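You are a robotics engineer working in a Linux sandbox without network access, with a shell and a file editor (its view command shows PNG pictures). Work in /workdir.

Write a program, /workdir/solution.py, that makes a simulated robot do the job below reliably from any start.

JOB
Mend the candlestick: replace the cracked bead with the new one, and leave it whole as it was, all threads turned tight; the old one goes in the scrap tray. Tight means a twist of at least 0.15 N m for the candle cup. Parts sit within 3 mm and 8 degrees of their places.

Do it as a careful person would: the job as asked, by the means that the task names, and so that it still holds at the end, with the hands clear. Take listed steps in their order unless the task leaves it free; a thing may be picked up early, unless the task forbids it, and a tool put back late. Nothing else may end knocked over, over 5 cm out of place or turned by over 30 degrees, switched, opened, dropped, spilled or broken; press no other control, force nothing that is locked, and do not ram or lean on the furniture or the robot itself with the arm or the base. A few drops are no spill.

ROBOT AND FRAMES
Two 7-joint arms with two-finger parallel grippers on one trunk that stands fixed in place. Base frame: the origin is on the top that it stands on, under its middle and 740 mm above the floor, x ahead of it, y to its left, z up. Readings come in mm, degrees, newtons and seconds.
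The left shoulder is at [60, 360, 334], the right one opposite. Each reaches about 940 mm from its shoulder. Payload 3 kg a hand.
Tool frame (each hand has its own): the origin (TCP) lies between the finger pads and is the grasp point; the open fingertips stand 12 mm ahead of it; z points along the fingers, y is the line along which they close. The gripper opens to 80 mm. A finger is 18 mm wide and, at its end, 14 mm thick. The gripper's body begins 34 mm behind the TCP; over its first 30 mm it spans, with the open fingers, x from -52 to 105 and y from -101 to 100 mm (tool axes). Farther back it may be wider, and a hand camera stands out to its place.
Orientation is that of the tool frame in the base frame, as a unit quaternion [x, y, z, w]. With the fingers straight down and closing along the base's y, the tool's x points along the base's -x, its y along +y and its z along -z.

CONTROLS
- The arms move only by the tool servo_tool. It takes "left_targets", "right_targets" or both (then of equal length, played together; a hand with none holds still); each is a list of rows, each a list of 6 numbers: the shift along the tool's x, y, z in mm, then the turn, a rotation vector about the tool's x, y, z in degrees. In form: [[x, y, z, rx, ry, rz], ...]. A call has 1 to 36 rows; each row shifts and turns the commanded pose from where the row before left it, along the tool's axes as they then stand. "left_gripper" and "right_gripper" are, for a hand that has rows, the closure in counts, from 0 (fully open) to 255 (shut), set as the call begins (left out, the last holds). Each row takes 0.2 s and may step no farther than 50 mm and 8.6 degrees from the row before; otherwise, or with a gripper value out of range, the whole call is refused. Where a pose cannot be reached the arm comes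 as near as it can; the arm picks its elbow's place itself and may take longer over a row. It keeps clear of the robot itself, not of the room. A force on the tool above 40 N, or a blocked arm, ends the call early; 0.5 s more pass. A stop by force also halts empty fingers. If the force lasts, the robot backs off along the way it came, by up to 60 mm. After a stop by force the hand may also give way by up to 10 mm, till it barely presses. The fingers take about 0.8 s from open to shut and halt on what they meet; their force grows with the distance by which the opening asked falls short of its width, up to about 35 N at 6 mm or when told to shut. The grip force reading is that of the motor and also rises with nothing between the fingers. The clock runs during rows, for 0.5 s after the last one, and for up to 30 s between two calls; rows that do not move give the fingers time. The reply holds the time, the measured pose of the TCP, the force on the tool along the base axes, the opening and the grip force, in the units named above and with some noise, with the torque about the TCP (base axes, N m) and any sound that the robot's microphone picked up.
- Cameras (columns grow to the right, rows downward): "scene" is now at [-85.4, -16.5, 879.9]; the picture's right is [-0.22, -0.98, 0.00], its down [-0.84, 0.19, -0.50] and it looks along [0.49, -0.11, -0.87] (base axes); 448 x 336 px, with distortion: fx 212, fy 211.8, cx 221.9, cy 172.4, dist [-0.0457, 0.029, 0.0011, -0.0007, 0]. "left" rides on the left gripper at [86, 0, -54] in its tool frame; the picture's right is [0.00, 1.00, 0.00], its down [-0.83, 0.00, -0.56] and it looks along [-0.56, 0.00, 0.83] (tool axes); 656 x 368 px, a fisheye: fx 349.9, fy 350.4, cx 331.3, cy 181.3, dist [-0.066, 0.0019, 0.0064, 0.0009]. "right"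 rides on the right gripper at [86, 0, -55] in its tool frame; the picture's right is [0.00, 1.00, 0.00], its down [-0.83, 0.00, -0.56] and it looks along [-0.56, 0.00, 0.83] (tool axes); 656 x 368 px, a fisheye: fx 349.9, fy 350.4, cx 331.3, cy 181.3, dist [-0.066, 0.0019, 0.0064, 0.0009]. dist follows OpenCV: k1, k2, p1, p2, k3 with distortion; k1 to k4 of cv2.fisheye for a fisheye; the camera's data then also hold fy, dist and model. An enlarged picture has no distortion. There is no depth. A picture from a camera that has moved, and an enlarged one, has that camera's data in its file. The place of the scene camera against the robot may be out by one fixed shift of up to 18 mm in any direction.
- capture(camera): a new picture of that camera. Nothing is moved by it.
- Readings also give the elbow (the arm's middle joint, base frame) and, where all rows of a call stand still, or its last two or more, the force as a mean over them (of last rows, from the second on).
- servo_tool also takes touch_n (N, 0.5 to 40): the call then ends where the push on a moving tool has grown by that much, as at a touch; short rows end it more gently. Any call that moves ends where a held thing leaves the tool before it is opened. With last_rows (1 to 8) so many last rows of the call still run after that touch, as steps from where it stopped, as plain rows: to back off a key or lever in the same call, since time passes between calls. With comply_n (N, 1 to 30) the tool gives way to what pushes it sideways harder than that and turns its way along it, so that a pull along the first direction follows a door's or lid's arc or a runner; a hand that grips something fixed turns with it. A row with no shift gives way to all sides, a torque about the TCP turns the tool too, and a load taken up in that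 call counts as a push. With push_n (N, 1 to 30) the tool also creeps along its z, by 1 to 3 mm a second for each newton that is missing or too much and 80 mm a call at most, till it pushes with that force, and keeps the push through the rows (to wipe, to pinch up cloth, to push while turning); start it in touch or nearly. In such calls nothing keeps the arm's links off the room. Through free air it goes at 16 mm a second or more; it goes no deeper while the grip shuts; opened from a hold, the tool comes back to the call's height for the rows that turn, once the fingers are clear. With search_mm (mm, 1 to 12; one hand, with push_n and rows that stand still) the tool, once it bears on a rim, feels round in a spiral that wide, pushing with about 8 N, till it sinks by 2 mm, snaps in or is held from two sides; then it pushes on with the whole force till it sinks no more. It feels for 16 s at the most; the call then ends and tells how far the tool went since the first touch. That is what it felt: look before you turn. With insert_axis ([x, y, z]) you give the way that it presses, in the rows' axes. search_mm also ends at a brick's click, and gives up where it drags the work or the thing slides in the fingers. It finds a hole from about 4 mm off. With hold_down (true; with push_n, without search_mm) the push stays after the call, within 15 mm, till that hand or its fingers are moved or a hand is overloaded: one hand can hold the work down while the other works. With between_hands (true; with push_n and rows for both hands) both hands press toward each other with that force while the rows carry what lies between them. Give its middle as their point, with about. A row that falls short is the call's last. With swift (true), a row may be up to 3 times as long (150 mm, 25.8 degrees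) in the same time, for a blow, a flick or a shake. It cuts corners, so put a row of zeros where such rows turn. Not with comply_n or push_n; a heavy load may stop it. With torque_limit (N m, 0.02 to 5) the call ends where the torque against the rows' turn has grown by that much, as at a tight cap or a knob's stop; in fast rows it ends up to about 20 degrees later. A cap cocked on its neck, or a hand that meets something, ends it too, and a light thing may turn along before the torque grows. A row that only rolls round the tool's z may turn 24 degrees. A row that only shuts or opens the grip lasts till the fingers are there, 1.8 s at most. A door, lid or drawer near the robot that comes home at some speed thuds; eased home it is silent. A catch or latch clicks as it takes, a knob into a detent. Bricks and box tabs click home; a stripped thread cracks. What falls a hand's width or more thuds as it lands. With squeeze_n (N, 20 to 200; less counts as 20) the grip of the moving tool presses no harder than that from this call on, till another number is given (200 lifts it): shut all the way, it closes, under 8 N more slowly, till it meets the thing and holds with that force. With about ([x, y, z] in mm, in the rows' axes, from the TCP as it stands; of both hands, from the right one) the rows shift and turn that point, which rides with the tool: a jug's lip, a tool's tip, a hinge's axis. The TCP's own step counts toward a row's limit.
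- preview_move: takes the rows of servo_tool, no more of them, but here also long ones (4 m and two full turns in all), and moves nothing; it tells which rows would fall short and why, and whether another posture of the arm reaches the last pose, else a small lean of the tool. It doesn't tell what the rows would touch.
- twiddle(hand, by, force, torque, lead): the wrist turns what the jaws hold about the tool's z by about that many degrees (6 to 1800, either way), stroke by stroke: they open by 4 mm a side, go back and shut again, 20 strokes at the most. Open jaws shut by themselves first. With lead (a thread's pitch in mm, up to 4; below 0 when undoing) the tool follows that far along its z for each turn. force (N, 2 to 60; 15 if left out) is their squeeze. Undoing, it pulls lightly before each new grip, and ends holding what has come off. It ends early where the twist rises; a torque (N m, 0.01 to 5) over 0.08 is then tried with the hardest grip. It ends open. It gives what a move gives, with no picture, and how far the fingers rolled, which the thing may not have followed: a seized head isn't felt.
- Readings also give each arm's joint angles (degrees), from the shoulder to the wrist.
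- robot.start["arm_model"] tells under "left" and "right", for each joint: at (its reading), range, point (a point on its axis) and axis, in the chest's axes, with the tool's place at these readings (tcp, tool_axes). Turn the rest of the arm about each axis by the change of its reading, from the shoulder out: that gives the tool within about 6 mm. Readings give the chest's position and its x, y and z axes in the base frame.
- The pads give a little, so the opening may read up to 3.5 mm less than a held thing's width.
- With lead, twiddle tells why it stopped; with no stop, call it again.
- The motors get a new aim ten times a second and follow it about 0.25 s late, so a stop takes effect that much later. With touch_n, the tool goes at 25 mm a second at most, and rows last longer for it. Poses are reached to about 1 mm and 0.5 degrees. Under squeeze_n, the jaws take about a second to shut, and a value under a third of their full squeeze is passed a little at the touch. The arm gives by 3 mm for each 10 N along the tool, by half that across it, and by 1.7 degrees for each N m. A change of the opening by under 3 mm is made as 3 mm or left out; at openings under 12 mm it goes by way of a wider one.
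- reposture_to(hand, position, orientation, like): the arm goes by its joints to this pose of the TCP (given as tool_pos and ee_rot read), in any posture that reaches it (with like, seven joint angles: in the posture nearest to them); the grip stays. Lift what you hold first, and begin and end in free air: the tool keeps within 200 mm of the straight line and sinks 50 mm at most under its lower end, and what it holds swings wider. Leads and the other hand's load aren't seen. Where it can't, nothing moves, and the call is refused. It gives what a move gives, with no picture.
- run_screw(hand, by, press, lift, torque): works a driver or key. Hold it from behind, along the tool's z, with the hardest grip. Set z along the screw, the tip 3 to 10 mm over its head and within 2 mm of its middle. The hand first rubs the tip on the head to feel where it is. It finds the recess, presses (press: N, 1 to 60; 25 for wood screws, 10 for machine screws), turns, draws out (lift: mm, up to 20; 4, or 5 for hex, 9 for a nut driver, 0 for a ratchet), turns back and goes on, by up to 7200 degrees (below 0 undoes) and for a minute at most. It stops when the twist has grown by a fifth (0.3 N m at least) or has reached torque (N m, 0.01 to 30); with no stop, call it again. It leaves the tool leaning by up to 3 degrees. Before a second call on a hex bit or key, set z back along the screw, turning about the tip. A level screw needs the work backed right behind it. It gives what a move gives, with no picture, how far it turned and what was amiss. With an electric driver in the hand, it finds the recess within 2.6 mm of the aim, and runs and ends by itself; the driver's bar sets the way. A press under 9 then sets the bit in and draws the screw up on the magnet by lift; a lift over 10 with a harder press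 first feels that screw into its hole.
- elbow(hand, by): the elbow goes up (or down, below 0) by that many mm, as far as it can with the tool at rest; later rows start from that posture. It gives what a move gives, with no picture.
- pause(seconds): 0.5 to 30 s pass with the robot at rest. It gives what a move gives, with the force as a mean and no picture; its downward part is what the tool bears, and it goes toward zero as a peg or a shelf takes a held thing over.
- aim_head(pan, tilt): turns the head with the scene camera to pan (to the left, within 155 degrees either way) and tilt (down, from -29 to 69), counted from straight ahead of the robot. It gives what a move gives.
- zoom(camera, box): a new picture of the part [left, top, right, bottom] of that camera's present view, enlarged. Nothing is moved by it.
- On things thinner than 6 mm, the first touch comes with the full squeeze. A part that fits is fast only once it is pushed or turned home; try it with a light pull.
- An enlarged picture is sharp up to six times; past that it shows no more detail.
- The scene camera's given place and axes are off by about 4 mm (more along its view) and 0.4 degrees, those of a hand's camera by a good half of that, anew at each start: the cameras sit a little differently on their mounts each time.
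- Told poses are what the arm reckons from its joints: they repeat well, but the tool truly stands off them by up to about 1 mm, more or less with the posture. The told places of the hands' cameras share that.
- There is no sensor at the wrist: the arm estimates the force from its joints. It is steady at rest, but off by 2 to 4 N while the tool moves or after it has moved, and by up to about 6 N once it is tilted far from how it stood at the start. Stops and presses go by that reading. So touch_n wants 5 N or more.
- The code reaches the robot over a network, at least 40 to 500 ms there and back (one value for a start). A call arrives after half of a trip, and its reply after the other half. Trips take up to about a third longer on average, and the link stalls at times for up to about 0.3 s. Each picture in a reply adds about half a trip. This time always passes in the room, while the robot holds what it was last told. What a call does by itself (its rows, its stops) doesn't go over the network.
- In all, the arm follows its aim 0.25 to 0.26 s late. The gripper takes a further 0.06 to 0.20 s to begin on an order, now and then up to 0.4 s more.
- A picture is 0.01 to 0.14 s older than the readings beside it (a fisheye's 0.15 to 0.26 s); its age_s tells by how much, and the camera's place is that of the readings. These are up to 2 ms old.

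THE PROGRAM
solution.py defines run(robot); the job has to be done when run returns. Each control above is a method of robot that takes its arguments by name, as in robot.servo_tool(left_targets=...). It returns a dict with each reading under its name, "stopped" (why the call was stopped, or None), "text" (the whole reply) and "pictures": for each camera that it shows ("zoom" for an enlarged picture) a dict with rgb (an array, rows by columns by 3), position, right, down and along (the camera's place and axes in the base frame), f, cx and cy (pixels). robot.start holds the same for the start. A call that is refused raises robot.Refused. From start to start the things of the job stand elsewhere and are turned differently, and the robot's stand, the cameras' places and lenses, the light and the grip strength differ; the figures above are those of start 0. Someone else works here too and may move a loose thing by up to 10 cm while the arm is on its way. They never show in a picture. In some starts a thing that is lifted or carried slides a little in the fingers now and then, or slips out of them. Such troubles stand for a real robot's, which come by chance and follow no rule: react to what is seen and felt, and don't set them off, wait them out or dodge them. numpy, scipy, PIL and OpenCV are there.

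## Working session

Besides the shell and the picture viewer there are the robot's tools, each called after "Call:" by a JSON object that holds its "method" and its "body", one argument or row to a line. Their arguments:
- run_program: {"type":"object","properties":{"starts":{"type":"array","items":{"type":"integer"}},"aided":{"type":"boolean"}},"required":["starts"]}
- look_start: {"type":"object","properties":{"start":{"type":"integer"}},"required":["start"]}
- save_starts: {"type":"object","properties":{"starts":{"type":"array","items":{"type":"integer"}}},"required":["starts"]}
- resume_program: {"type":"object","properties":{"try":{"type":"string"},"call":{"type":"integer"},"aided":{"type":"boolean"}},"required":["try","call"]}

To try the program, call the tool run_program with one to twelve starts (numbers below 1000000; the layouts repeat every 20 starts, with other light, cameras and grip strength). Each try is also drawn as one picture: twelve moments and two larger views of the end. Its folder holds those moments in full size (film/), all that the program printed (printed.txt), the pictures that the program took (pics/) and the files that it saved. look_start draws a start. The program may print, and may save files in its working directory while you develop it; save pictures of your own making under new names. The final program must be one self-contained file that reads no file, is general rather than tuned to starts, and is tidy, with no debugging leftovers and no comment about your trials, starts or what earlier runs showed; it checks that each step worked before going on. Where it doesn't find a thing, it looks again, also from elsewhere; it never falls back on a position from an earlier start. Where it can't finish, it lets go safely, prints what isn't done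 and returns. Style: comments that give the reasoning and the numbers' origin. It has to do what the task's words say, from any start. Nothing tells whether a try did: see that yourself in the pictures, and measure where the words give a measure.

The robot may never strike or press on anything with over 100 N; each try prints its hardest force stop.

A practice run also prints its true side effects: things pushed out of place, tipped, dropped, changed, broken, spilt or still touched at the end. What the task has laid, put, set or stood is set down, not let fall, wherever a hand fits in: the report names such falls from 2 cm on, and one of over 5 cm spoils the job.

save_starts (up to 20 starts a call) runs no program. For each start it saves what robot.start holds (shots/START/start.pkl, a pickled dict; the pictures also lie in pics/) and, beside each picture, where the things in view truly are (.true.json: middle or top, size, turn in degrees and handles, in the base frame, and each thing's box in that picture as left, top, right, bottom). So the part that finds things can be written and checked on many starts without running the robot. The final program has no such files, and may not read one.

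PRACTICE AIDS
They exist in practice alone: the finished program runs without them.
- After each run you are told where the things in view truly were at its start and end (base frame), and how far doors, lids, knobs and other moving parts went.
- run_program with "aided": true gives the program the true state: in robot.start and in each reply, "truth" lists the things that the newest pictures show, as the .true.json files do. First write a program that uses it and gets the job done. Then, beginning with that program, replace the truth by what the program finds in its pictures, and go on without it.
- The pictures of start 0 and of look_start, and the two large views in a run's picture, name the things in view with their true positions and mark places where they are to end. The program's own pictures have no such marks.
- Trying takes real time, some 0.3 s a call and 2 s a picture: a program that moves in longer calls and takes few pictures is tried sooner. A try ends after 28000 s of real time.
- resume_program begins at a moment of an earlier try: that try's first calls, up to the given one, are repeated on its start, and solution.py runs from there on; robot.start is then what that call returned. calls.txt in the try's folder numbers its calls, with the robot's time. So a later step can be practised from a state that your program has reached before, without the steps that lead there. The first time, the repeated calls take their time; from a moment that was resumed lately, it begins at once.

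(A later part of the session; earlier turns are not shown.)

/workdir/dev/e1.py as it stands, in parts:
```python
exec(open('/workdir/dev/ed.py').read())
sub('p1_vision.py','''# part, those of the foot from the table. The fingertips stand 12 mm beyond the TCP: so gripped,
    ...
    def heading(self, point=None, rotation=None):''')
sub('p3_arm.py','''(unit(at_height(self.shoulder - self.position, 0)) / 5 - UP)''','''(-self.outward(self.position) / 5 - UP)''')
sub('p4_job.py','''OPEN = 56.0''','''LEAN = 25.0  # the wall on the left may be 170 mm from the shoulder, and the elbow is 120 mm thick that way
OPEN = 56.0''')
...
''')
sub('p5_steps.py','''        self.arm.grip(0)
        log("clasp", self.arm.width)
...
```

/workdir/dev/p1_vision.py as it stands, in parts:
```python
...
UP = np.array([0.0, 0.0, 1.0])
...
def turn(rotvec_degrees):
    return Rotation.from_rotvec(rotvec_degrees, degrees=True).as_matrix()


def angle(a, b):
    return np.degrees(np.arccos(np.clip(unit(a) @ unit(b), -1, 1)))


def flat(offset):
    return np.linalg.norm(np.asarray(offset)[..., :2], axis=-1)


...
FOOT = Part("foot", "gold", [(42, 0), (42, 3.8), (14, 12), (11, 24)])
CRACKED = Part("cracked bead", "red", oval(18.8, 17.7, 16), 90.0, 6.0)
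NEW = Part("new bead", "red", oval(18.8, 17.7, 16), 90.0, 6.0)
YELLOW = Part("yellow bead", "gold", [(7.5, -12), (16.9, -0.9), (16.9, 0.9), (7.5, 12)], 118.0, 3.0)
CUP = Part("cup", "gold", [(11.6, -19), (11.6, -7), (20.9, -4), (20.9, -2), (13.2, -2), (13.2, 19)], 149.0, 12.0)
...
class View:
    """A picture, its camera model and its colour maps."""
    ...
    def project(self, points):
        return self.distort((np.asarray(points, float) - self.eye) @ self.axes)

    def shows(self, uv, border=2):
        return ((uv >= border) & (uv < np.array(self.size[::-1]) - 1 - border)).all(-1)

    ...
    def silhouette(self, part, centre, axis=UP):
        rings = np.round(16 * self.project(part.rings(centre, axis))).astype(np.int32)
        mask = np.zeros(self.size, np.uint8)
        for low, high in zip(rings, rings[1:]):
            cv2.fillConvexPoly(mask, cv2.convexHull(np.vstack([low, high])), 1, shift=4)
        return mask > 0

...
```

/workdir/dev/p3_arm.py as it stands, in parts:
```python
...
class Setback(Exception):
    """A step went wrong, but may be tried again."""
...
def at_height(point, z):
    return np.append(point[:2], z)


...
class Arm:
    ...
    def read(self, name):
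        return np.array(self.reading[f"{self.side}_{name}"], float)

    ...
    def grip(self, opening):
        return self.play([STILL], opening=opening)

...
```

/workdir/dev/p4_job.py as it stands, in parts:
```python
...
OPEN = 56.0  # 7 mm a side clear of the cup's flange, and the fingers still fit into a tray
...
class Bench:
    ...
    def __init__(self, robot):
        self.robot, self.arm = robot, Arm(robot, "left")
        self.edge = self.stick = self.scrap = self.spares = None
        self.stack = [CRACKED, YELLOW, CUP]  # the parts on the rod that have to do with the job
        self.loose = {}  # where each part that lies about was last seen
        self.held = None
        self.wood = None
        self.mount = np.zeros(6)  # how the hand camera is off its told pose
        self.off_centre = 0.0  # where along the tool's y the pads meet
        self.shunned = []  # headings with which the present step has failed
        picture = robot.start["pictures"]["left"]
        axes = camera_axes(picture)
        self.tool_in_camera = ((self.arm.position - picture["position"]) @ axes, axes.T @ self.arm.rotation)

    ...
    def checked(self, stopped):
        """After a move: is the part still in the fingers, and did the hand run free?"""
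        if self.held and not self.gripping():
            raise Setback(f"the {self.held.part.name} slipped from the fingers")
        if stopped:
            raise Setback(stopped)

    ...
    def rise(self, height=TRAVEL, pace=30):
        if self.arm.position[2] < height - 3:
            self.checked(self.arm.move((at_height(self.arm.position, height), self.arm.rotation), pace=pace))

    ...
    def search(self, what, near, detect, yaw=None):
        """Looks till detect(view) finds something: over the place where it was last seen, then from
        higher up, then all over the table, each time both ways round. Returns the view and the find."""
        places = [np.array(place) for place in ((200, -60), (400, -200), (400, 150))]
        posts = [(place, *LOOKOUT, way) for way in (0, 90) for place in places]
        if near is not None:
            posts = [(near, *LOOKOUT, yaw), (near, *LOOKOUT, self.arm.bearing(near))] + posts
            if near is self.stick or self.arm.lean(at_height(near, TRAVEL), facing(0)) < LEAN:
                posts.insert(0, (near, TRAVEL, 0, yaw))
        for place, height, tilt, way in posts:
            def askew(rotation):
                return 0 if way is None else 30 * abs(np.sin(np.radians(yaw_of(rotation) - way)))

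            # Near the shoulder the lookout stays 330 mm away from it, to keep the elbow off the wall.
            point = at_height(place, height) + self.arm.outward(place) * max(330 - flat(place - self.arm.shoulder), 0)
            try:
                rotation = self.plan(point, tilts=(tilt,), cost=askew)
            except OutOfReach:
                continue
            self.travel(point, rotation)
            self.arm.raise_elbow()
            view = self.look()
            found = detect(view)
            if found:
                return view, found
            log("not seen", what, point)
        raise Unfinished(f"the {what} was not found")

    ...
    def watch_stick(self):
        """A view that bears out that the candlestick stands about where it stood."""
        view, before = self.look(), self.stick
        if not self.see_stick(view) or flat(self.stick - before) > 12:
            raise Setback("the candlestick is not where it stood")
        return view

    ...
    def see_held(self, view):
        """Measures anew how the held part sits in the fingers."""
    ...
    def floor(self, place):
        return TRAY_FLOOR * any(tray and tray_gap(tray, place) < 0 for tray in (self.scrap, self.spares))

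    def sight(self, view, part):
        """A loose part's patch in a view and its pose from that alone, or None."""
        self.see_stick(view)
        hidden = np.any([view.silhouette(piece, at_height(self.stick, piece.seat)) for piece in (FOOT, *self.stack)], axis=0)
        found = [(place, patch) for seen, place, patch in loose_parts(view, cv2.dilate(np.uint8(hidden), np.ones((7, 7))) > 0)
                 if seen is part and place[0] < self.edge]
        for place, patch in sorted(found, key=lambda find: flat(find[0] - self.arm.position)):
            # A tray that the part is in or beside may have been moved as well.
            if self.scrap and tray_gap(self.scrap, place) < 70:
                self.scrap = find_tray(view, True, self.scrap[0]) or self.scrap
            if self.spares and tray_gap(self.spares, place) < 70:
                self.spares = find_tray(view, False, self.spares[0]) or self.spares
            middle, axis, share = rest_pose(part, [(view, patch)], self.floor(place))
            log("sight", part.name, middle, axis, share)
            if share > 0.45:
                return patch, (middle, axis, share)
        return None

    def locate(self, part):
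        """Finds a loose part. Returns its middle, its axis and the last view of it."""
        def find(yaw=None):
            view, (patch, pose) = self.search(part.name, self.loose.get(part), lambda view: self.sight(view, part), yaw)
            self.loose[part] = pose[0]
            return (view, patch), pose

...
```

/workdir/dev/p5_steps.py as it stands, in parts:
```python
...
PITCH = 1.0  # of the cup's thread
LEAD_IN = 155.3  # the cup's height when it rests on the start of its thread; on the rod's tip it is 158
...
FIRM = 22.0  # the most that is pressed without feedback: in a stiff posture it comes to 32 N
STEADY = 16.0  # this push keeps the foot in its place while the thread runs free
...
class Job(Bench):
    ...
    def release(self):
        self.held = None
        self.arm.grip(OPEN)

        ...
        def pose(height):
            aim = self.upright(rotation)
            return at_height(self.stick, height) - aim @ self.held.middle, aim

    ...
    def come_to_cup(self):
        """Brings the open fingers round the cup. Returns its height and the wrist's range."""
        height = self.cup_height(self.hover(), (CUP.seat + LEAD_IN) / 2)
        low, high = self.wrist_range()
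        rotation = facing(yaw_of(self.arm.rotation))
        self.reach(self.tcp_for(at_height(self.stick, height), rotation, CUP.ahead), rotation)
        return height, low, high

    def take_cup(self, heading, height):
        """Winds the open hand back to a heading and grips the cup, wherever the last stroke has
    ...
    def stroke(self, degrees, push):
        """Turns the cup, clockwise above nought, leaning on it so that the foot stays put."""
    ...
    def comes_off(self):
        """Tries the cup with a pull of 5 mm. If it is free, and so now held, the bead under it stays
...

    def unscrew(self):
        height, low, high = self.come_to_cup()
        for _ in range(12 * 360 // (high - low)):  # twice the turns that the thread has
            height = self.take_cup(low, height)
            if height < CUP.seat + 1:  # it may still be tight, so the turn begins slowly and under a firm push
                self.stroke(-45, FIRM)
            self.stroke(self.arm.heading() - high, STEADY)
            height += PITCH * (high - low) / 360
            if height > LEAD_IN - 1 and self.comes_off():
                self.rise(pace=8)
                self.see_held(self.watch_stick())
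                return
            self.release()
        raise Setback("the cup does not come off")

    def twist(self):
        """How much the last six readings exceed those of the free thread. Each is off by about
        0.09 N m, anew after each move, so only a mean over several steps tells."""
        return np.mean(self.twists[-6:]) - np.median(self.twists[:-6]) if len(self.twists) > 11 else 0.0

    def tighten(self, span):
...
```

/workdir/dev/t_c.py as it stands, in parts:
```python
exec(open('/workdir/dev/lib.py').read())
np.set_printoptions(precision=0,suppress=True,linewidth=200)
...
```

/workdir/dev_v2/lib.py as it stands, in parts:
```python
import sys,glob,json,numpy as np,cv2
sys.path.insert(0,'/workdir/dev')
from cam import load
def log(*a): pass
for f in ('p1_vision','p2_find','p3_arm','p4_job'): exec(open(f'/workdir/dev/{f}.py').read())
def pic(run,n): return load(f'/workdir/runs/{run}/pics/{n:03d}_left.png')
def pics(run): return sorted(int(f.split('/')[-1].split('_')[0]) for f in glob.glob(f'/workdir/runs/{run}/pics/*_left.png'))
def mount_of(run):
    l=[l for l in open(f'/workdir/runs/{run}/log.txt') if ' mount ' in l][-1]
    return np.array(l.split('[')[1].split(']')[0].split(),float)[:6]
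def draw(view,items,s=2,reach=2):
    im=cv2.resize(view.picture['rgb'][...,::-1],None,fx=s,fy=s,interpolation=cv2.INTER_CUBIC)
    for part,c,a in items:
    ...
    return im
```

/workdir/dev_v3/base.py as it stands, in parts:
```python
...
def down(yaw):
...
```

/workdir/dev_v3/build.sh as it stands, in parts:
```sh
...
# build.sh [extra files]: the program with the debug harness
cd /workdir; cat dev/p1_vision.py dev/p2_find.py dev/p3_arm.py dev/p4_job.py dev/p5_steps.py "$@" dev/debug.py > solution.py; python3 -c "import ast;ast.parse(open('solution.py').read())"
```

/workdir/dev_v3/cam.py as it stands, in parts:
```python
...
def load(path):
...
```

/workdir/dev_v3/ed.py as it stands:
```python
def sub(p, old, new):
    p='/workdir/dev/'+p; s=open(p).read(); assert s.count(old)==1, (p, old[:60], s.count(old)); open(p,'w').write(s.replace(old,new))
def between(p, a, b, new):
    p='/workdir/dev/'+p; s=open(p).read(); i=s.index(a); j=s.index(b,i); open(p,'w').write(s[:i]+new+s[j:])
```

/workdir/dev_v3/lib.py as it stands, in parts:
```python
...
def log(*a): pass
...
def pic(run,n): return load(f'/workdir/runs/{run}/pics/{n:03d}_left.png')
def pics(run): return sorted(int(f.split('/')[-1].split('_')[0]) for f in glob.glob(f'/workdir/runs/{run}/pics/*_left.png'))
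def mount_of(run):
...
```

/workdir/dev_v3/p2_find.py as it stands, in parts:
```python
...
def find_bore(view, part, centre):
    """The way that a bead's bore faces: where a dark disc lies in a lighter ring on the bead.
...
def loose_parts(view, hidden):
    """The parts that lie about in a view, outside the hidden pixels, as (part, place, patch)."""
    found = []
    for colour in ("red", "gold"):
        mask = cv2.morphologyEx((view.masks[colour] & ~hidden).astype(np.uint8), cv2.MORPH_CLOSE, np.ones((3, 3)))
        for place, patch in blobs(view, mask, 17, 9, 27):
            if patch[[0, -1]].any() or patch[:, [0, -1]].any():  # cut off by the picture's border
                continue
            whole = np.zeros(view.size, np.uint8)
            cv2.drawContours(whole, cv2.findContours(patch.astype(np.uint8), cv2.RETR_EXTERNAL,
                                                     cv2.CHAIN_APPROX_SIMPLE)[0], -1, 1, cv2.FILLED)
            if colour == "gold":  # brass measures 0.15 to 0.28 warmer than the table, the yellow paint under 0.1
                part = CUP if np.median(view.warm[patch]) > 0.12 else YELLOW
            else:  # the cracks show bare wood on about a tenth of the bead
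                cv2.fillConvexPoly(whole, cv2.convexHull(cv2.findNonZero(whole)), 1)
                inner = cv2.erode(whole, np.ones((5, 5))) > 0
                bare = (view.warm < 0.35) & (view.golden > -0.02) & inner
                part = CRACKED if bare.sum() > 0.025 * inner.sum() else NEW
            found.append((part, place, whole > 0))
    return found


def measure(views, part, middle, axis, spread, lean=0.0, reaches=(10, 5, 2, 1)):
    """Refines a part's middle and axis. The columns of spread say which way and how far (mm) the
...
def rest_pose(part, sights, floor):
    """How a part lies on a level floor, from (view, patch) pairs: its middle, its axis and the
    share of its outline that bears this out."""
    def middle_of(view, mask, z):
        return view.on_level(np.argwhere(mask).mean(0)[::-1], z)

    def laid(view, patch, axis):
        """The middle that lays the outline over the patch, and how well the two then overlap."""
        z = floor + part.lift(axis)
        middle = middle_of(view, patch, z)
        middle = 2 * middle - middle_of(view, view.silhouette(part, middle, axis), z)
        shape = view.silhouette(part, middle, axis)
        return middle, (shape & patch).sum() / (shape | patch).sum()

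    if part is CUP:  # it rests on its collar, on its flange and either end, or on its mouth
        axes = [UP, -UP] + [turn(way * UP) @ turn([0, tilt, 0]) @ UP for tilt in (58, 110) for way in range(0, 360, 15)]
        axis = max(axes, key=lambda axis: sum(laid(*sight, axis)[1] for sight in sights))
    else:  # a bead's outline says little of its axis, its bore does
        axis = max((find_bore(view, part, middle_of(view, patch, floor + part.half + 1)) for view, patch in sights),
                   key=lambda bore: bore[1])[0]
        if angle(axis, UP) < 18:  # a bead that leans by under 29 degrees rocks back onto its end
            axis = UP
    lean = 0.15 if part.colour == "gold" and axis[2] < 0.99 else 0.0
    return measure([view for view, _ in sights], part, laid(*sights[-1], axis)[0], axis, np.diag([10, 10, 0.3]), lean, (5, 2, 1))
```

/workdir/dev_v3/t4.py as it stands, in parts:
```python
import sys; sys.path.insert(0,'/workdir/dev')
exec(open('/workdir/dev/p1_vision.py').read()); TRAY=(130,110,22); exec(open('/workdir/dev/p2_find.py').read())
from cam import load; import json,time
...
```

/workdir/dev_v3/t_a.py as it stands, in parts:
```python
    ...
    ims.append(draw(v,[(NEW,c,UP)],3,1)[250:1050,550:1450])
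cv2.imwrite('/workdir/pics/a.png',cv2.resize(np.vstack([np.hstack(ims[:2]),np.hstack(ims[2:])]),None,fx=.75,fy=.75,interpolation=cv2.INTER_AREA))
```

```bash
cd /workdir/runs; echo == 35; grep -B6 -A3 SETBACK 017_start35/log.txt | sed 's/||.*//' | cut -c1-220; echo == 23; grep -B6 -A8 "!! servo" 017_start23/log.txt | sed 's/ Y\[.*//' | cut -c1-280; echo == 16; grep -v "veto\| plan " 017_start16/log.txt | sed 's/ Y\[.*//' | cut -c1-200 | awk '{ if ($3!="step" || NR%4==0) print}' | tail -120
```

```text
== 35
242 382.9 sight cup [290.24 49.12 18.95] [0.26 0.87 -0.43] 0.44 
242 382.9 not seen cup [289.91 49.36 195.00] 
243 382.9 plan [289.91 49.36 260.00] 48.00 -45.00 -34.00 [38.60 -14.70 15.90 157.60 6.80 36.40 -50.00] 
245 386.4 not seen cup [289.91 49.36 260.00] 
246 386.4 plan [289.91 49.36 260.00] 46.20 0.00 -34.00 [35.50 -6.30 26.80 135.30 -17.10 78.90 -29.40] 
248 389.8 not seen cup [289.91 49.36 260.00] 
248 389.8 SETBACK ValueError('operands could not be broadcast together with shapes (2,) (3,) ') 
251 394.4 plan [318.04 -89.65 195.00] 30.21 -45.00 -0.00 [30.50 -1.10 22.90 128.90 0.20 86.50 -0.30] 
253 397.6 on_rod yellow bead [0.32 -0.30 117.77] 0.89 
254 397.6 plan [289.91 49.36 195.00] 48.00 -45.00 -0.00 [32.70 7.40 27.30 132.70 -5.10 40.90 -41.50] 
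256 400.6 sight cup [289.63 49.24 18.94] [0.32 0.85 -0.43] 0.40 
256 400.6 not seen cup [289.91 49.36 195.00] 
257 400.6 plan [289.91 49.36 260.00] 48.00 -45.00 -34.00 [31.40 -15.60 23.80 157.60 10.00 36.90 -52.00] 
259 404.0 not seen cup [289.91 49.36 260.00] 
260 404.0 plan [289.91 49.36 260.00] 38.20 0.00 -34.00 [26.80 -7.20 35.20 135.60 -16.00 78.30 -30.50] 
262 407.4 not seen cup [289.91 49.36 260.00] 
262 407.4 SETBACK ValueError('operands could not be broadcast together with shapes (2,) (3,) ') 
265 412.1 plan [318.11 -89.52 195.00] 30.21 45.00 -0.00 [22.10 -1.20 31.40 129.10 0.50 86.20 -0.30] 
267 414.9 on_rod yellow bead [0.05 -0.52 118.03] 0.94 
268 414.9 plan [289.91 49.36 195.00] 47.99 45.00 -0.00 [27.60 7.60 32.50 132.70 -6.10 41.20 49.10] 
== 23
362 461.8 step -47.78 0.10 0.14 [-1.20 2.20 27.20] [229.30 -44.70 159.20] || F[230,-45,70]y118 C[230,-45,149]y176
363 462.7 step -53.64 0.11 0.14 [0.20 0.50 28.10] [229.30 -44.70 159.20] || F[230,-45,70]y118 C[230,-45,149]y170
364 463.6 step -59.37 0.17 0.17 [0.30 2.80 28.30] [229.20 -44.70 159.20] || F[230,-45,70]y118 C[230,-45,149]y165
365 464.5 step -65.42 0.26 0.22 [-1.50 0.00 26.80] [229.20 -44.60 159.10] || F[230,-44,70]y118 C[230,-44,149]y159
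366 465.4 step -71.23 0.42 0.28 [-0.70 -0.20 26.00] [229.20 -44.60 159.10] || F[230,-44,70]y117 C[230,-44,149]y153
367 466.4 eased [1.30 -2.20 0.00] || F[229,-44,70]y117 C[229,-43,149]y152
368 467.3 !! servo_tool [stopped in row 1 (left hand): the force on the tool passed its limit at 40 N (the readings are from after the stop); the commanded pose is now the measured one] [24.50 -0.80 42.90 149.10 1.50 31.50 -73.20] || F[229,-44,70]y117 C[229,-44,149]y152
369 467.3 on_rod cup [0.13 -0.09 149.09] 0.66 || F[229,-44,70]y117 C[229,-44,149]y152
369 467.3 twist 0.28 True || F[229,-44,70]y117 C[229,-44,149]y152
370 467.3 plan [369.11 244.72 260.00] 46.32 -30.00 -34.00 [24.50 -0.80 42.90 149.10 1.50 31.50 -73.20] || F[229,-44,70]y117 C[229,-44,149]y152
372 471.4 sight cracked bead [293.27 273.14 19.97] [0.00 0.00 1.00] 0.83 || F[229,-44,70]y117 C[229,-44,149]y152
373 471.4 plan [227.81 -43.64 195.00] 31.99 -30.00 -0.00 [-7.40 -15.50 34.30 142.60 -5.90 81.10 -24.10] || F[229,-44,70]y117 C[229,-44,149]y152
375 475.0 on_rod cup [0.14 -0.00 148.91] 0.78 || F[229,-44,70]y117 C[229,-44,149]y152
377 476.5 plan [420.00 0.00 300.00] 48.00 -30.00 -0.00 [18.40 -8.90 50.10 148.30 11.40 37.90 -38.30] || F[229,-44,70]y117 C[229,-44,149]y152
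== 16
56 59.6 stroke -269.88 [1.80 1.20 12.90] -0.05 || F[174,-131,70]y139 C[174,-131,151]y-129
60 65.1 on_rod cup [0.03 -0.03 151.28] 0.80 || F[174,-131,70]y139 C[174,-131,151]y-129
64 69.8 clasp 27.10 || F[174,-131,70]y139 C[174,-131,151]y-129
66 73.6 stroke -269.71 [3.30 2.20 12.20] -0.21 || F[174,-131,70]y139 C[174,-131,152]y141
70 78.7 on_rod cup [0.02 -0.01 151.97] 0.80 || F[174,-131,70]y139 C[174,-131,152]y141
74 83.3 clasp 26.90 || F[174,-131,70]y139 C[174,-131,152]y141
76 87.2 stroke -270.24 [2.60 0.20 11.80] -0.11 || F[174,-131,70]y139 C[174,-131,153]y52
80 92.2 on_rod cup [-0.06 -0.03 153.11] 0.80 || F[174,-131,70]y139 C[174,-131,153]y52
84 96.4 clasp 26.90 || F[174,-131,70]y139 C[174,-131,153]y52
86 100.1 stroke -269.84 [-0.90 4.50 14.10] 0.02 || F[174,-131,70]y139 C[174,-131,153]y-38
90 105.2 on_rod cup [0.01 -0.02 153.59] 0.81 || F[174,-131,70]y139 C[174,-131,153]y-38
92 107.5 clasp 26.90 || F[174,-131,70]y139 C[174,-131,153]y-38
94 111.4 stroke -270.31 [3.30 2.40 13.50] -0.22 || F[174,-131,70]y139 C[174,-131,154]y-126
97 113.9 on_rod yellow bead [-0.11 0.39 120.22] 0.60 || F[174,-131,72]y139 C[174,-131,157]y-126
97 113.9 pull 2.80 120.22 [1.50 -0.70 -6.60] || F[174,-131,72]y139 C[174,-131,157]y-126
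101 119.7 on_rod cup [-0.04 -0.03 154.39] 0.81 || F[174,-131,70]y139 C[174,-131,154]y-126
105 124.7 clasp 26.90 || F[173,-131,70]y139 C[173,-131,154]y-126
107 128.5 stroke -269.59 [3.30 -0.60 11.30] -0.18 || F[173,-131,70]y139 C[173,-130,155]y144
110 131.0 on_rod yellow bead [-0.52 0.89 120.71] 0.63 || F[172,-130,73]y141 C[172,-130,158]y145
110 131.0 pull 3.30 120.71 [0.90 -0.80 -7.20] || F[172,-130,73]y141 C[172,-130,158]y145
114 136.8 on_rod cup [-0.02 -0.04 155.02] 0.83 || F[173,-130,70]y141 C[173,-130,155]y145
118 141.0 clasp 26.60 || F[173,-130,70]y141 C[173,-130,155]y145
120 144.8 stroke -270.37 [3.40 -0.50 11.30] -0.23 || F[172,-130,70]y141 C[172,-130,155]y56
123 147.4 on_rod yellow bead [-0.02 0.00 117.91] 0.64 || F[172,-130,70]y141 C[172,-129,161]y56
123 147.4 pull 5.40 117.91 [1.40 -0.50 -0.10] || F[172,-130,70]y141 C[172,-129,161]y56
124 149.0 !! servo_tool [stopped in row 4 (left hand): the held thing left the tool; the commanded pose is now the measured one] [80.50 4.00 -3.40 136.00 0.20 40.00 90.10] || F[172,-130,70]y141 C[172,
124 149.0 SETBACK Setback('the cup slipped from the fingers') || F[172,-130,70]y141 C[172,-130,155]y57
129 154.9 on_rod cup [0.02 0.04 154.90] 0.76 || F[172,-130,70]y141 C[172,-130,155]y57
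132 156.1 on_rod cup [0.04 0.06 155.21] 0.76 || F[172,-130,70]y141 C[172,-130,155]y57
137 161.1 on_rod cup [-0.01 -0.01 154.95] 0.84 || F[172,-130,70]y141 C[172,-130,155]y57
141 165.3 clasp 26.40 || F[172,-130,70]y141 C[172,-130,155]y57
143 169.0 stroke -270.02 [1.60 0.20 10.20] -0.17 || F[172,-130,70]y-3 C[172,-130,155]y-85
146 173.0 on_rod yellow bead [-0.49 -0.19 116.77] 0.66 || F[172,-130,70]y-4 C[172,-130,162]y-85
146 173.0 pull 3.20 116.77 [0.90 -1.10 -1.00] || F[172,-130,70]y-4 C[172,-130,162]y-85
148 174.5 held cup [[0.00 0.16 10.72] [0.34 0.04] 0.69] [[0.85 0.08 9.90] [1.53 -0.16] 0.68] || F[172,-130,70]y-4 C[172,-130,185]y-85
151 177.5 held cup [[0.01 0.05 10.94] [0.33 0.04] 0.54] [[-0.08 0.02 11.02] [1.39 -0.42] 0.50] || F[172,-130,70]y-4 C[209,1,64]y-120
152 180.2 lowered [-0.15 -0.23 4.15] [0.40 -0.40 -0.70] || F[172,-130,70]y-4 C[210,0,24]y-120
153 182.3 lowered [-0.15 -0.33 -0.45] [0.50 0.20 1.50] || F[172,-130,70]y-4 C[209,0,19]y-120
158 186.5 sight cup [208.98 0.04 18.99] [0.00 0.00 1.00] 0.95 || F[172,-130,70]y-4 C[209,0,19]y-120
169 196.8 clasp 31.90 || F[172,-130,70]y-4 C[209,0,19]y-120
171 198.7 held yellow bead [[0.47 -0.03 2.91] [0.45 0.34] 0.92] [[0.04 -0.06 3.20] [0.53 -0.07] 0.92] || F[172,-130,70]y-4 C[209,0,19]y-120
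174 201.9 held yellow bead [[0.47 -0.01 2.92] [0.45 0.34] 0.96] [[0.04 0.01 3.24] [0.30 0.03] 0.96] || F[172,-130,70]y-4 C[209,0,19]y-120
175 204.6 lowered [0.11 -0.60 4.74] [1.30 -1.80 0.80] || F[172,-130,70]y-4 C[209,0,19]y-120
176 206.6 lowered [0.01 -0.40 0.14] [1.10 -0.90 0.60] || F[172,-130,70]y-4 C[209,0,19]y-120
181 210.9 sight yellow bead [290.10 -60.35 11.99] [0.00 0.00 1.00] 1.00 || F[172,-130,70]y-4 C[209,0,19]y-120
192 223.4 clasp 37.00 || F[172,-130,70]y-4 C[209,0,19]y-120
194 226.0 held cracked bead [[0.89 -0.16 3.70] [44.04 -0.34] 0.65] [[-1.06 -0.06 5.70] [44.04 -0.34] 0.80] || F[172,-130,70]y-4 C[209,0,19]y-120
201 233.3 held cracked bead [[-1.06 -0.06 5.76] [44.04 -0.34] 0.78] [[-0.87 -0.08 5.61] [44.04 -0.34] 0.79] || F[172,-130,70]y-4 C[209,0,19]y-120
202 236.0 lowered [-0.12 0.32 4.32] [0.10 0.30 1.40] || F[172,-130,70]y-4 C[209,0,19]y-120
203 238.3 lowered [0.78 0.12 -2.48] [-0.10 1.00 1.60] || F[172,-130,70]y-4 C[209,0,19]y-120
208 242.6 sight cracked bead [270.05 206.76 19.97] [0.00 0.00 1.00] 0.83 || F[172,-130,70]y-4 C[209,0,19]y-120
211 246.2 sight new bead [329.64 -273.82 19.95] [0.00 0.00 1.00] 1.00 || F[172,-130,70]y-4 C[209,0,19]y-120
214 250.4 pick new bead [329.03 -273.48 20.12] [0.00 0.00 1.00] 0.97 || F[172,-130,70]y-4 C[209,0,19]y-120
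216 254.3 pick new bead [329.05 -273.51 20.32] [0.00 0.00 1.00] 0.40 || F[172,-130,70]y-4 C[209,0,19]y-120
217 256.2 clasp 38.40 || F[172,-130,70]y-4 C[209,0,19]y-120
220 260.0 held new bead [[0.03 0.05 5.67] [0.05 -0.11] 0.87] [[-0.24 0.04 5.93] [0.05 -0.11] 0.88] || F[172,-130,70]y-4 C[209,0,19]y-120
223 261.2 held new bead [[0.03 0.04 5.64] [0.05 -0.10] 0.83] [[-0.18 0.03 5.85] [0.05 -0.10] 0.83] || F[172,-130,70]y-4 C[209,0,19]y-120
227 269.0 thread [0.06 -0.27 101.76] 101.86 None || F[172,-130,70]y-4 C[209,0,19]y-120
232 271.7 on_rod new bead [-0.52 -0.17 90.56] 0.96 || F[172,-130,70]y-4 C[209,0,19]y-120
235 273.5 sight yellow bead [290.52 -60.15 11.98] [0.00 0.00 1.00] 1.00 || F[172,-130,70]y-4 C[209,0,19]y-120
238 276.7 pick yellow bead [290.17 -60.60 11.69] [0.00 0.00 1.00] 1.00 || F[172,-130,70]y-4 C[209,0,19]y-120
240 280.6 pick yellow bead [290.20 -60.51 12.01] [0.00 0.00 1.00] 0.83 || F[172,-130,70]y-4 C[209,0,19]y-120
244 284.8 clasp 31.90 || F[172,-130,70]y-4 C[209,0,19]y-120
247 288.1 held yellow bead [[0.19 0.12 3.27] [0.12 0.23] 0.80] [[0.91 0.16 2.68] [-0.27 -0.73] 0.81] || F[172,-130,70]y-4 C[209,0,19]y-120
250 289.5 held yellow bead [[0.19 0.08 3.32] [0.11 0.23] 0.83] [[0.92 0.14 2.70] [-0.32 -0.49] 0.83] || F[172,-130,70]y-4 C[209,0,19]y-120
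254 296.4 thread [0.58 -0.55 117.29] 118.00 stopped in row 16 (left hand): the force on the tool changed by as muc || F[172,-130,70]y-4 C[209,0,19]y-120
259 298.9 on_rod yellow bead [0.34 -0.55 116.91] 0.93 || F[172,-130,70]y-4 C[209,0,19]y-120
262 300.6 sight cup [209.19 0.29 19.02] [0.00 0.00 1.00] 0.94 || F[172,-130,70]y-4 C[209,0,19]y-120
265 302.4 pick cup [209.20 -0.46 19.72] [0.00 0.00 1.00] 1.00 || F[172,-130,70]y-4 C[209,0,19]y-120
267 306.1 pick cup [209.07 -0.23 19.54] [0.00 0.00 1.00] 0.99 || F[172,-130,70]y-4 C[209,0,19]y-120
269 308.9 clasp 27.10 || F[172,-130,70]y-4 C[209,0,19]y-120
272 311.9 held cup [[-0.02 -0.01 12.57] [-0.02 -0.23] 0.64] [[0.52 -0.00 12.22] [1.13 -0.10] 0.62] || F[172,-130,70]y-4 C[173,-130,183]y-129
276 318.5 held cup [[-0.01 0.07 12.49] [-0.02 -0.23] 0.64] [[0.69 0.07 12.02] [1.11 -0.18] 0.64] || F[172,-130,70]y-4 C[170,-129,165]y80
280 323.4 thread [0.52 -0.18 154.71] 155.30 stopped in row 6 (left hand): the force on the tool changed by as much || F[172,-130,70]y-4 C[172,-130,155]y80
283 327.2 stroke 270 [1.30 -0.30 3.20] -0.04 || F[171,-129,70]y-4 C[171,-129,154]y170
286 329.7 on_rod yellow bead [-0.59 -0.20 121.00] 0.60 || F[172,-129,73]y-4 C[172,-129,158]y170
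286 329.7 pull 3.30 121.00 [2.00 0.00 -7.40] || F[172,-129,73]y-4 C[172,-129,158]y170
291 333.2 on_rod cup [0.02 0.01 154.18] 0.76 || F[172,-130,70]y-4 C[172,-130,154]y170
296 338.6 on_rod cup [-0.08 0.11 154.24] 0.82 || F[172,-130,70]y-4 C[172,-130,154]y170
300 342.8 clasp 27.10 || F[172,-130,70]y-4 C[172,-130,154]y170
302 346.5 stroke 270 [-3.10 1.30 11.50] 0.00 || F[172,-130,70]y-4 C[172,-130,153]y-99
306 351.6 on_rod cup [-0.08 0.06 153.46] 0.84 || F[172,-130,70]y-4 C[172,-130,153]y-99
307 353.1 clasp 26.90 || F[172,-130,70]y-4 C[172,-130,153]y-99
309 356.9 stroke 270 [-3.10 1.20 13.60] -0.12 || F[172,-130,70]y-4 C[172,-130,153]y-9
313 361.8 on_rod cup [-0.06 0.06 152.59] 0.83 || F[172,-130,70]y-4 C[172,-130,153]y-8
315 364.2 clasp 26.90 || F[172,-130,70]y-4 C[172,-130,153]y-8
317 368.1 stroke 270 [-0.20 2.10 10.60] -0.19 || F[172,-130,70]y-4 C[172,-130,152]y82
321 373.2 on_rod cup [-0.09 0.14 152.12] 0.79 || F[172,-130,70]y-4 C[172,-130,152]y82
323 376.1 clasp 26.90 || F[172,-130,70]y-4 C[172,-130,152]y82
325 380.0 stroke 270 [-0.40 -3.00 11.80] -0.18 || F[172,-130,70]y-4 C[172,-130,151]y173
329 385.2 on_rod cup [-0.04 0.05 150.98] 0.81 || F[172,-130,70]y-4 C[172,-130,151]y173
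333 389.4 clasp 26.90 || F[172,-129,70]y-4 C[172,-129,151]y174
335 393.4 stroke 270 [-3.20 -1.30 12.90] -0.18 || F[172,-130,70]y-4 C[172,-130,150]y-93
339 398.5 on_rod cup [-0.05 0.08 150.15] 0.80 || F[172,-129,70]y-4 C[172,-129,150]y-93
343 402.7 clasp 26.40 || F[172,-130,70]y-4 C[172,-130,150]y-92
345 406.4 stroke 270 [2.00 1.00 12.10] -0.13 || F[172,-130,70]y-4 C[172,-130,150]y-2
349 411.6 on_rod cup [-0.06 0.06 149.51] 0.79 || F[172,-130,70]y-4 C[172,-130,150]y-2
350 412.9 clasp 26.40 || F[172,-130,70]y-4 C[172,-129,150]y-2
352 414.5 step 83.76 0.03 0.00 [1.20 1.90 24.40] [172.00 -129.70 160.20] || F[172,-130,70]y-5 C[172,-130,150]y-8
356 417.5 step 60.09 -0.12 0.06 [0.90 2.20 24.80] [172.00 -129.70 160.00] || F[172,-130,70]y-5 C[172,-130,150]y-32
360 420.6 step 36.00 -0.06 0.06 [1.40 3.60 28.30] [172.00 -129.80 159.90] || F[172,-130,70]y-5 C[172,-130,149]y-56
364 423.8 step 12.04 -0.09 0.06 [2.10 2.50 26.50] [171.90 -129.90 159.80] || F[172,-130,70]y-5 C[172,-130,149]y-80
368 426.8 step -12.06 -0.36 -0.03 [0.90 5.00 29.20] [171.90 -130.00 159.80] || F[172,-130,70]y-5 C[172,-130,149]y-104
372 429.9 step -36.03 -0.08 -0.01 [1.80 4.40 27.80] [171.90 -130.10 159.70] || F[172,-130,70]y-5 C[172,-130,149]y-128
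376 433.1 step -60.14 0.01 0.06 [0.30 1.00 28.50] [171.80 -130.40 159.60] || F[172,-130,70]y-5 C[172,-130,149]y-152
380 436.2 step -84.09 -0.15 -0.00 [-1.50 0.50 30.30] [171.80 -130.40 159.50] || F[172,-130,70]y-5 C[172,-130,149]y-176
384 439.3 step -107.89 -0.11 0.00 [0.30 2.10 30.60] [171.80 -130.40 159.50] || F[172,-130,70]y-5 C[172,-130,149]y160
388 442.3 step -131.92 -0.22 0.02 [0.10 2.40 29.40] [171.80 -130.50 159.40] || F[172,-130,70]y-5 C[172,-130,149]y136
392 445.4 step -156.08 -0.04 0.00 [-0.80 2.00 30.90] [171.80 -130.40 159.30] || F[172,-130,70]y-5 C[172,-130,149]y112
396 448.4 step -179.94 -0.07 0.04 [0.40 4.00 28.50] [171.90 -130.50 159.30] || F[172,-130,70]y-5 C[172,-130,149]y88
397 449.2 eased [0.60 1.80 4.00] || F[172,-130,70]y-5 C[172,-130,149]y88
400 453.9 on_rod cup [-0.06 0.08 148.89] 0.79 || F[172,-130,70]y-5 C[172,-130,149]y88
403 457.6 clasp 26.40 || F[172,-130,70]y-5 C[172,-130,149]y88
405 459.2 step 84.14 -0.08 0.04 [-0.90 2.90 24.70] [171.90 -130.50 160.00] || F[172,-130,70]y-5 C[172,-130,149]y82
409 462.2 step 60.45 0.17 0.10 [0.60 5.10 28.40] [172.00 -130.40 159.50] || F[172,-130,70]y-5 C[172,-130,149]y59
413 465.3 eased [2.50 -1.40 4.50] || F[172,-131,70]y-7 C[172,-131,149]y41
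415 466.9 on_rod cup [0.00 0.04 148.80] 0.67 || F[172,-131,70]y-7 C[172,-131,149]y41
415 466.9 twist 0.26 True || F[172,-131,70]y-7 C[172,-131,149]y41
418 469.8 sight cracked bead [270.60 207.48 19.97] [0.00 0.00 1.00] 0.83 || F[172,-131,70]y-7 C[172,-131,149]y41
421 472.8 on_rod cup [0.17 0.18 148.04] 0.74 || F[172,-131,70]y-7 C[172,-131,149]y41
```

```bash
cd /workdir; cat > dev/t_d.py <<'EOF'
exec(open('/workdir/dev/lib.py').read())
run='017_start35'; wood=View(pic(run,pics(run)[1])).wood; mt=mount_of(run); c=np.array([290,49.3,19.])
print(wood)
ims=[]
for n in pics(run)[1:]:
    v=View(pic(run,n),wood,mt)
    if flat(v.eye-c)<130 and v.eye[2]>200 and 150<n<330:
        u=v.project(c)
        if not v.shows(u,45): continue
        x,y=u.astype(int); hid=np.zeros(v.size,bool)
        lp=[(p.name,pl.round(),int(m.sum()),round(float(np.median(v.warm[m])),2)) for p,pl,m in loose_parts(v,hid) if flat(pl-c)<40]
        print(n,v.eye.round(),lp)
        a=v.picture['rgb'][y-45:y+45,x-45:x+45,::-1]; m=np.repeat(255*v.masks['gold'][y-45:y+45,x-45:x+45,None].astype(np.uint8),3,2)
        ims.append(cv2.resize(np.vstack([a,m]),None,fx=2,fy=2,interpolation=cv2.INTER_CUBIC))
cv2.imwrite('/workdir/pics/a.png',np.hstack(ims[:9]))
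EOF
python3 dev/t_d.py
```

```text
[169.92009 145.5704  113.41503]
166 [207.  40. 250.] [('cup', array([290.,  49.,  17.]), 2553, 0.18)]
199 [313. -78. 249.] [('cup', array([291.,  50.,  17.]), 2250, 0.24)]
204 [312. -78. 281.] [('cup', array([291.,  50.,  17.]), 1805, 0.24)]
282 [303. 133. 250.] [('cup', array([293.,  51.,  17.]), 2082, 0.12)]
285 [297.  88. 354.] [('yellow bead', array([291.,  47.,  17.]), 1086, 0.09)]
288 [267.  80. 354.] [('yellow bead', array([291.,  50.,  17.]), 1349, 0.09)]
297 [302. 133. 251.] [('cup', array([293.,  51.,  17.]), 2071, 0.12)]
300 [297.  89. 353.] [('yellow bead', array([290.,  47.,  17.]), 1100, 0.09)]
303 [266.  80. 353.] [('yellow bead', array([290.,  50.,  17.]), 1344, 0.09)]
311 [206.  62. 250.] [('cup', array([289.,  50.,  17.]), 2550, 0.21)]
```

View /workdir/pics/a.png

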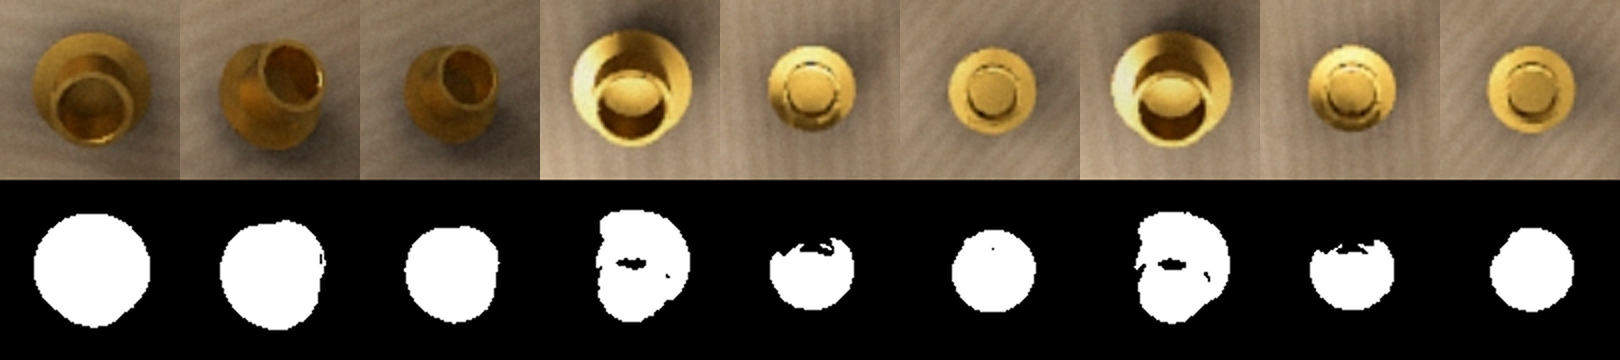

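```bash
cd /workdir; cat runs/017_start35/pics/282_left.json | head -c 700; echo; sed -n 240,243p runs/017_start35/calls.txt; grep -n "sight" runs/017_start35/log.txt | head -5 | cut -c1-250
```

```text
{"position": [303.3, 134.0, 248.7], "right": [0.9887, -0.15, 0.0049], "down": [-0.1266, -0.8155, 0.5647], "along": [-0.0807, -0.559, -0.8252], "f": 349.9, "cx": 331.3, "cy": 181.3, "fy": 350.4, "dist": [-0.066, 0.0019, 0.0064, 0.0009], "model": "fisheye", "age_s": 0.181}
240 381.0 s preview_move
241 382.9 s servo_tool
242 383.3 s capture
243 384.3 s preview_move
48:137 209.8 sight cup [289.91 49.36 19.00] [0.00 0.00 1.00] 0.95 || F[318,-82,70]y151 C[289,49,19]y32 Y[319,-82,118]y151 K[319,-82,90]y151 N[333,-360,20]y112
58:160 243.5 sight yellow bead [320.28 -219.59 11.99] [0.00 0.00 1.00] 1.00 || F[318,-82,70]y151 C[289,49,19]y32 Y[319,-220,12]y122 K[319,-82,90]y151 N[333,-360,20]y112
69:185 282.7 sight cracked bead [406.53 118.72 19.92] [0.00 0.00 1.00] 0.83 || F[318,-82,70]y151 C[289,49,19]y32 Y[319,-220,12]y122 K[406,118,20]y175 N[333,-360,20]y112
71:188 287.6 sight new bead [334.34 -359.83 19.94] [0.00 0.00 1.00] 1.00 || F[318,-82,70]y151 C[289,49,19]y32 Y[319,-220,12]y122 K[406,118,20]y175 N[333,-360,20]y112
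86:215 346.3 sight yellow bead [320.25 -219.67 11.99] [0.00 0.00 1.00] 1.00 || F[317,-89,70]y155 C[289,49,19]y32 Y[319,-220,12]y122 K[406,118,20]y175 N[317,-90,90]y125
```

```bash
cd /workdir; cat > dev/gold_set.py <<'EOF'
# collects (run, picture, part name, true middle, tilt) for loose gold parts in view from high up
exec(open('/workdir/dev/lib.py').read())
import re
out=[]
for d in sorted(glob.glob('/workdir/runs/01[3-9]_start*')+glob.glob('/workdir/runs/02*_start*')):
    run=d.split('/')[-1]
    try: mt=mount_of(run)
    except Exception: continue
    caps=[int(l.split()[0]) for l in open(d+'/calls.txt') if l.split()[-1]=='capture'][1:]
    ps=pics(run)[1:]
    if len(caps)!=len(ps): print('mismatch',run,len(caps),len(ps)); continue
    L=[(int(l.split()[0]),l) for l in open(d+'/log.txt') if '||' in l]
    for c,n in zip(caps,ps):
        j=json.load(open(f'{d}/pics/{n:03d}_left.json'))
        if j['position'][2]<235: continue
        l=[x for k,x in L if k==c]
        if not l: continue
        T={k:(np.array(p.split(','),float)+.5*np.sign(np.array(p.split(','),float)),int(t or 0)) for k,p,t in re.findall(r' ([FCYKN])\[([^]]*)\]y-?\d+(?:t(\d+))?',l[0].split('||')[1].replace(', ',','))}
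        for k in 'CY':
            if k in T and T[k][0][2]<27 and flat(T[k][0]-j['position'])<230: out.append((run,n,k,T[k][0],T[k][1],T))
pickle.dump(out,open('/workdir/dev/gold_set.pkl','wb')); print(len(out), sum(o[4]>5 for o in out))
EOF
python3 dev/gold_set.py; cat > dev/t_e.py <<'EOF'
exec(open('/workdir/dev/lib.py').read())
S=pickle.load(open('/workdir/dev/gold_set.pkl','rb')); W={}
res=[]
for run,n,k,c,tilt,T in S:
    if run not in W: W[run]=(View(pic(run,pics(run)[1])).wood,mount_of(run))
    v=View(pic(run,n),*W[run]); u=v.project(c)
    if not v.shows(u,45): continue
    hid=np.any([v.silhouette(p,at_height(T['F'][0],p.seat)) for p in (FOOT,CRACKED,YELLOW,CUP)],0) if 'F' in T else np.zeros(v.size,bool)
    if (hid&v.silhouette(CUP,c)).any(): continue
    f=[(p,pl,m) for p,pl,m in loose_parts(v,hid) if flat(pl-c)<25 and p.colour=='gold']
    if not f: res.append((run,n,k,tilt,None)); continue
    p,pl,m=f[0]
    r={q.name[0].upper():rest_pose(q,[(v,m)],0) for q in (CUP,YELLOW)}
    own=r[k]; other=r['CY'.replace(k,'')]
    res.append((run,n,k,tilt,(round(float(np.median(v.warm[m])),2),round(own[2],2),round(other[2],2),round(angle(own[1],UP)),round(flat(own[0]-c),1),round(flat(c-v.eye)))))
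pickle.dump(res,open('/workdir/dev/res.pkl','wb'))
print(len(res))
for r in res:
    x=r[4]
    if x is None or x[1]<0.75 or x[2]>x[1]-0.2 or abs(x[3]-r[3])>10 or x[4]>3 or (x[0]>0.12)!=(r[2]=='C'): print(r)
EOF
time python3 dev/t_e.py
```

```text
445 21
281
('013_start1', 227, 'C', 0, (0.22, np.float64(0.71), np.float64(0.34), 105, np.float64(1.4), 168))
('013_start1', 243, 'C', 0, (0.23, np.float64(0.72), np.float64(0.31), 105, np.float64(0.9), 167))
('013_start1', 255, 'C', 0, (0.23, np.float64(0.69), np.float64(0.32), 105, np.float64(0.9), 166))
('016_start12', 277, 'C', 0, (0.23, np.float64(0.69), np.float64(0.26), 109, np.float64(1.6), 192))
('016_start4', 263, 'C', 0, (0.2, np.float64(0.74), np.float64(0.36), 107, np.float64(0.8), 158))
('016_start5', 255, 'C', 0, (0.21, np.float64(0.74), np.float64(0.49), 110, np.float64(0.6), 158))
('016_start5', 268, 'C', 0, (0.21, np.float64(0.74), np.float64(0.5), 112, np.float64(0.8), 158))
('016_start6', 186, 'C', 0, (0.25, np.float64(0.7), np.float64(0.52), 104, np.float64(1.6), 165))
('016_start6', 216, 'C', 0, None)
('016_start8', 265, 'C', 0, (0.17, np.float64(0.34), np.float64(0.39), 103, np.float64(4.2), 130))
('017_start16', 239, 'C', 0, (0.12, np.float64(0.93), np.float64(0.47), 0, np.float64(0.7), 185))
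('017_start21', 220, 'C', 0, (0.24, np.float64(0.7), np.float64(0.42), 107, np.float64(2.1), 186))
('017_start21', 233, 'C', 0, (0.25, np.float64(0.75), np.float64(0.35), 107, np.float64(1.9), 185))
('017_start21', 247, 'C', 0, (0.24, np.float64(0.7), np.float64(0.34), 107, np.float64(1.7), 185))
('017_start21', 260, 'C', 0, (0.24, np.float64(0.72), np.float64(0.35), 105, np.float64(1.9), 184))
('017_start22', 187, 'C', 0, (0.18, np.float64(0.4), np.float64(0.36), 114, np.float64(0.8), 143))
('017_start23', 234, 'C', 0, (0.25, np.float64(0.69), np.float64(0.47), 110, np.float64(1.1), 165))
('017_start23', 251, 'C', 0, (0.23, np.float64(0.78), np.float64(0.44), 109, np.float64(0.6), 144))
('017_start23', 262, 'C', 0, (0.23, np.float64(0.75), np.float64(0.51), 108, np.float64(0.7), 144))
('017_start24', 182, 'C', 0, (0.25, np.float64(0.71), np.float64(0.32), 104, np.float64(1.2), 178))
('017_start34', 245, 'C', 0, (0.19, np.float64(0.74), np.float64(0.53), 107, np.float64(2.0), 159))
('017_start35', 282, 'C', 0, (0.12, np.float64(0.45), np.float64(0.48), 115, np.float64(0.8), 85))
('017_start35', 285, 'C', 0, (0.09, np.float64(0.44), np.float64(0.55), 100, np.float64(1.1), 39))
('017_start35', 288, 'C', 0, (0.09, np.float64(1.0), np.float64(0.39), 0, np.float64(0.4), 38))
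('017_start35', 297, 'C', 0, (0.12, np.float64(0.4), np.float64(0.37), 116, np.float64(0.4), 84))
('017_start35', 300, 'C', 0, (0.09, np.float64(0.56), np.float64(0.45), 132, np.float64(1.5), 40))
('017_start35', 303, 'C', 0, (0.09, np.float64(1.0), np.float64(0.34), 0, np.float64(0.3), 38))
real	1m29.805s
user	1m27.602s
sys	0m2.990s
```

```bash
cd /workdir; cat > dev/e2.py <<'EOF'
exec(open('/workdir/dev/ed.py').read())
sub('p2_find.py','''    """The parts that lie about in a view, outside the hidden pixels, as (part, place, patch)."""''','''    """What lies about in a view, outside the hidden pixels, as (the parts it may be, place, patch)."""''')
sub('p2_find.py','''            if colour == "gold":  # brass measures 0.15 to 0.28 warmer than the table, the yellow paint under 0.1
                part = CUP if np.median(view.warm[patch]) > 0.12 else YELLOW
''','''            if colour == "gold":  # under the lamp, brass looks like yellow paint: only the shape tells
                parts = (CUP, YELLOW)
''')
sub('p2_find.py','''                part = CRACKED if bare.sum() > 0.025 * inner.sum() else NEW
            found.append((part, place, whole > 0))''','''                parts = (CRACKED if bare.sum() > 0.025 * inner.sum() else NEW,)
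            found.append((parts, place, whole > 0))''')
s=open('/workdir/dev/p2_find.py').read()
i=s.index('    if part is CUP:  # it rests on its collar')
s=s[:i]+'''    def fitted(axis):
        lean = 0.15 if part.colour == "gold" and flat(axis) > 0.1 else 0.0
        middle, _ = laid(*sights[-1], axis)
        return measure([view for view, _ in sights], part, middle, axis, np.diag([10, 10, 0.3]), lean, (5, 2, 1))

    if part is CUP:  # it rests on its collar, on its mouth, or on its flange and either end
        axes = [UP, -UP] + [max((turn(way * UP) @ turn([0, tilt, 0]) @ UP for way in range(0, 360, 15)),
                                key=lambda axis: sum(laid(*sight, axis)[1] for sight in sights)) for tilt in (58, 110)]
    else:  # a bead's outline says little of its axis, its bore does
        axis, _ = max((find_bore(view, part, middle_of(view, patch, floor + part.half + 1)) for view, patch in sights),
                      key=lambda bore: bore[1])
        axes = [UP if angle(axis, UP) < 18 else axis]  # a bead that leans by under 29 degrees rocks back onto its end
    # Where outlines fit alike, as from straight above, the part is taken to stand as it was set down.
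    return max(map(fitted, axes), key=lambda pose: pose[2] + 0.05 * (pose[1][2] > 0.99))
'''
open('/workdir/dev/p2_find.py','w').write(s)
between('p4_job.py','        found = [(place, patch) for seen','            # A tray that the part is in','''        found = loose_parts(view, cv2.dilate(np.uint8(hidden), np.ones((7, 7))) > 0)
        for parts, place, patch in sorted(found, key=lambda find: flat(find[1] - self.arm.position)):
            if part not in parts or place[0] > self.edge:
                continue
''')
between('p4_job.py','            middle, axis, share = rest_pose(part, [(view, patch)]','        return None\n\n    def locate','''            poses = {rival: rest_pose(rival, [(view, patch)], self.floor(place)) for rival in parts if rival not in self.stack}
            log("sight", part.name, *poses[part], [pose[2] for pose in poses.values()])
            if poses[part][2] >= max(0.45, *(pose[2] for pose in poses.values())):
                return patch, poses[part]
''')
sub('p4_job.py','''places = [np.array(place) for place in ((200, -60), (400, -200), (400, 150))]''','''places = np.array([(200, -60, 0), (400, -200, 0), (400, 150, 0)], float)''')
sub('p5_steps.py','''        self.held = None
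        self.arm.grip(OPEN)
''','''        self.held = None
        if self.arm.grip(OPEN):  # a stop by force halts the fingers too
            self.checked(self.arm.grip(OPEN))
''')
between('p5_steps.py','    def unscrew(self):','    def twist(self):','''    def unscrew(self):
        height, low, high = self.come_to_cup()
        for strokes in range(12 * 360 // (high - low)):  # twice the turns that the thread has
            height = self.take_cup(low, height)
            # A cup that has dropped back onto the rod may be loose already, and would drag the foot round.
            if strokes == 0 and height > LEAD_IN - 0.7 and self.comes_off():
                break
            if height < CUP.seat + 1:  # it may still be tight, so the turn begins slowly and under a firm push
                self.stroke(-45, FIRM)
            self.stroke(self.arm.heading() - high, STEADY)
            height += PITCH * (high - low) / 360
            if height > LEAD_IN - 1 and self.comes_off():
                break
            self.release()
        else:
            raise Setback("the cup does not come off")
        self.rise(pace=8)
        self.see_held(self.watch_stick())

''')
s=open('/workdir/dev/t_e.py').read()
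s=s.replace("p.colour=='gold'","p[0].colour=='gold'").replace(" or (x[0]>0.12)!=(r[2]=='C')","").replace("round(own[2],2),round(other[2],2)","round(float(own[2]),2),round(float(other[2]),2)").replace("round(flat(own[0]-c),1)","round(float(flat(own[0]-c)),1)")
open('/workdir/dev/t_e.py','w').write(s)
EOF
python3 dev/e2.py; time python3 dev/t_e.py
```

```text
281
('016_start6', 216, 'C', 0, None)
('017_start22', 187, 'C', 0, (0.18, 0.71, 0.36, 0, 0.8, 143))
real	2m2.959s
user	2m0.597s
sys	0m3.141s
```

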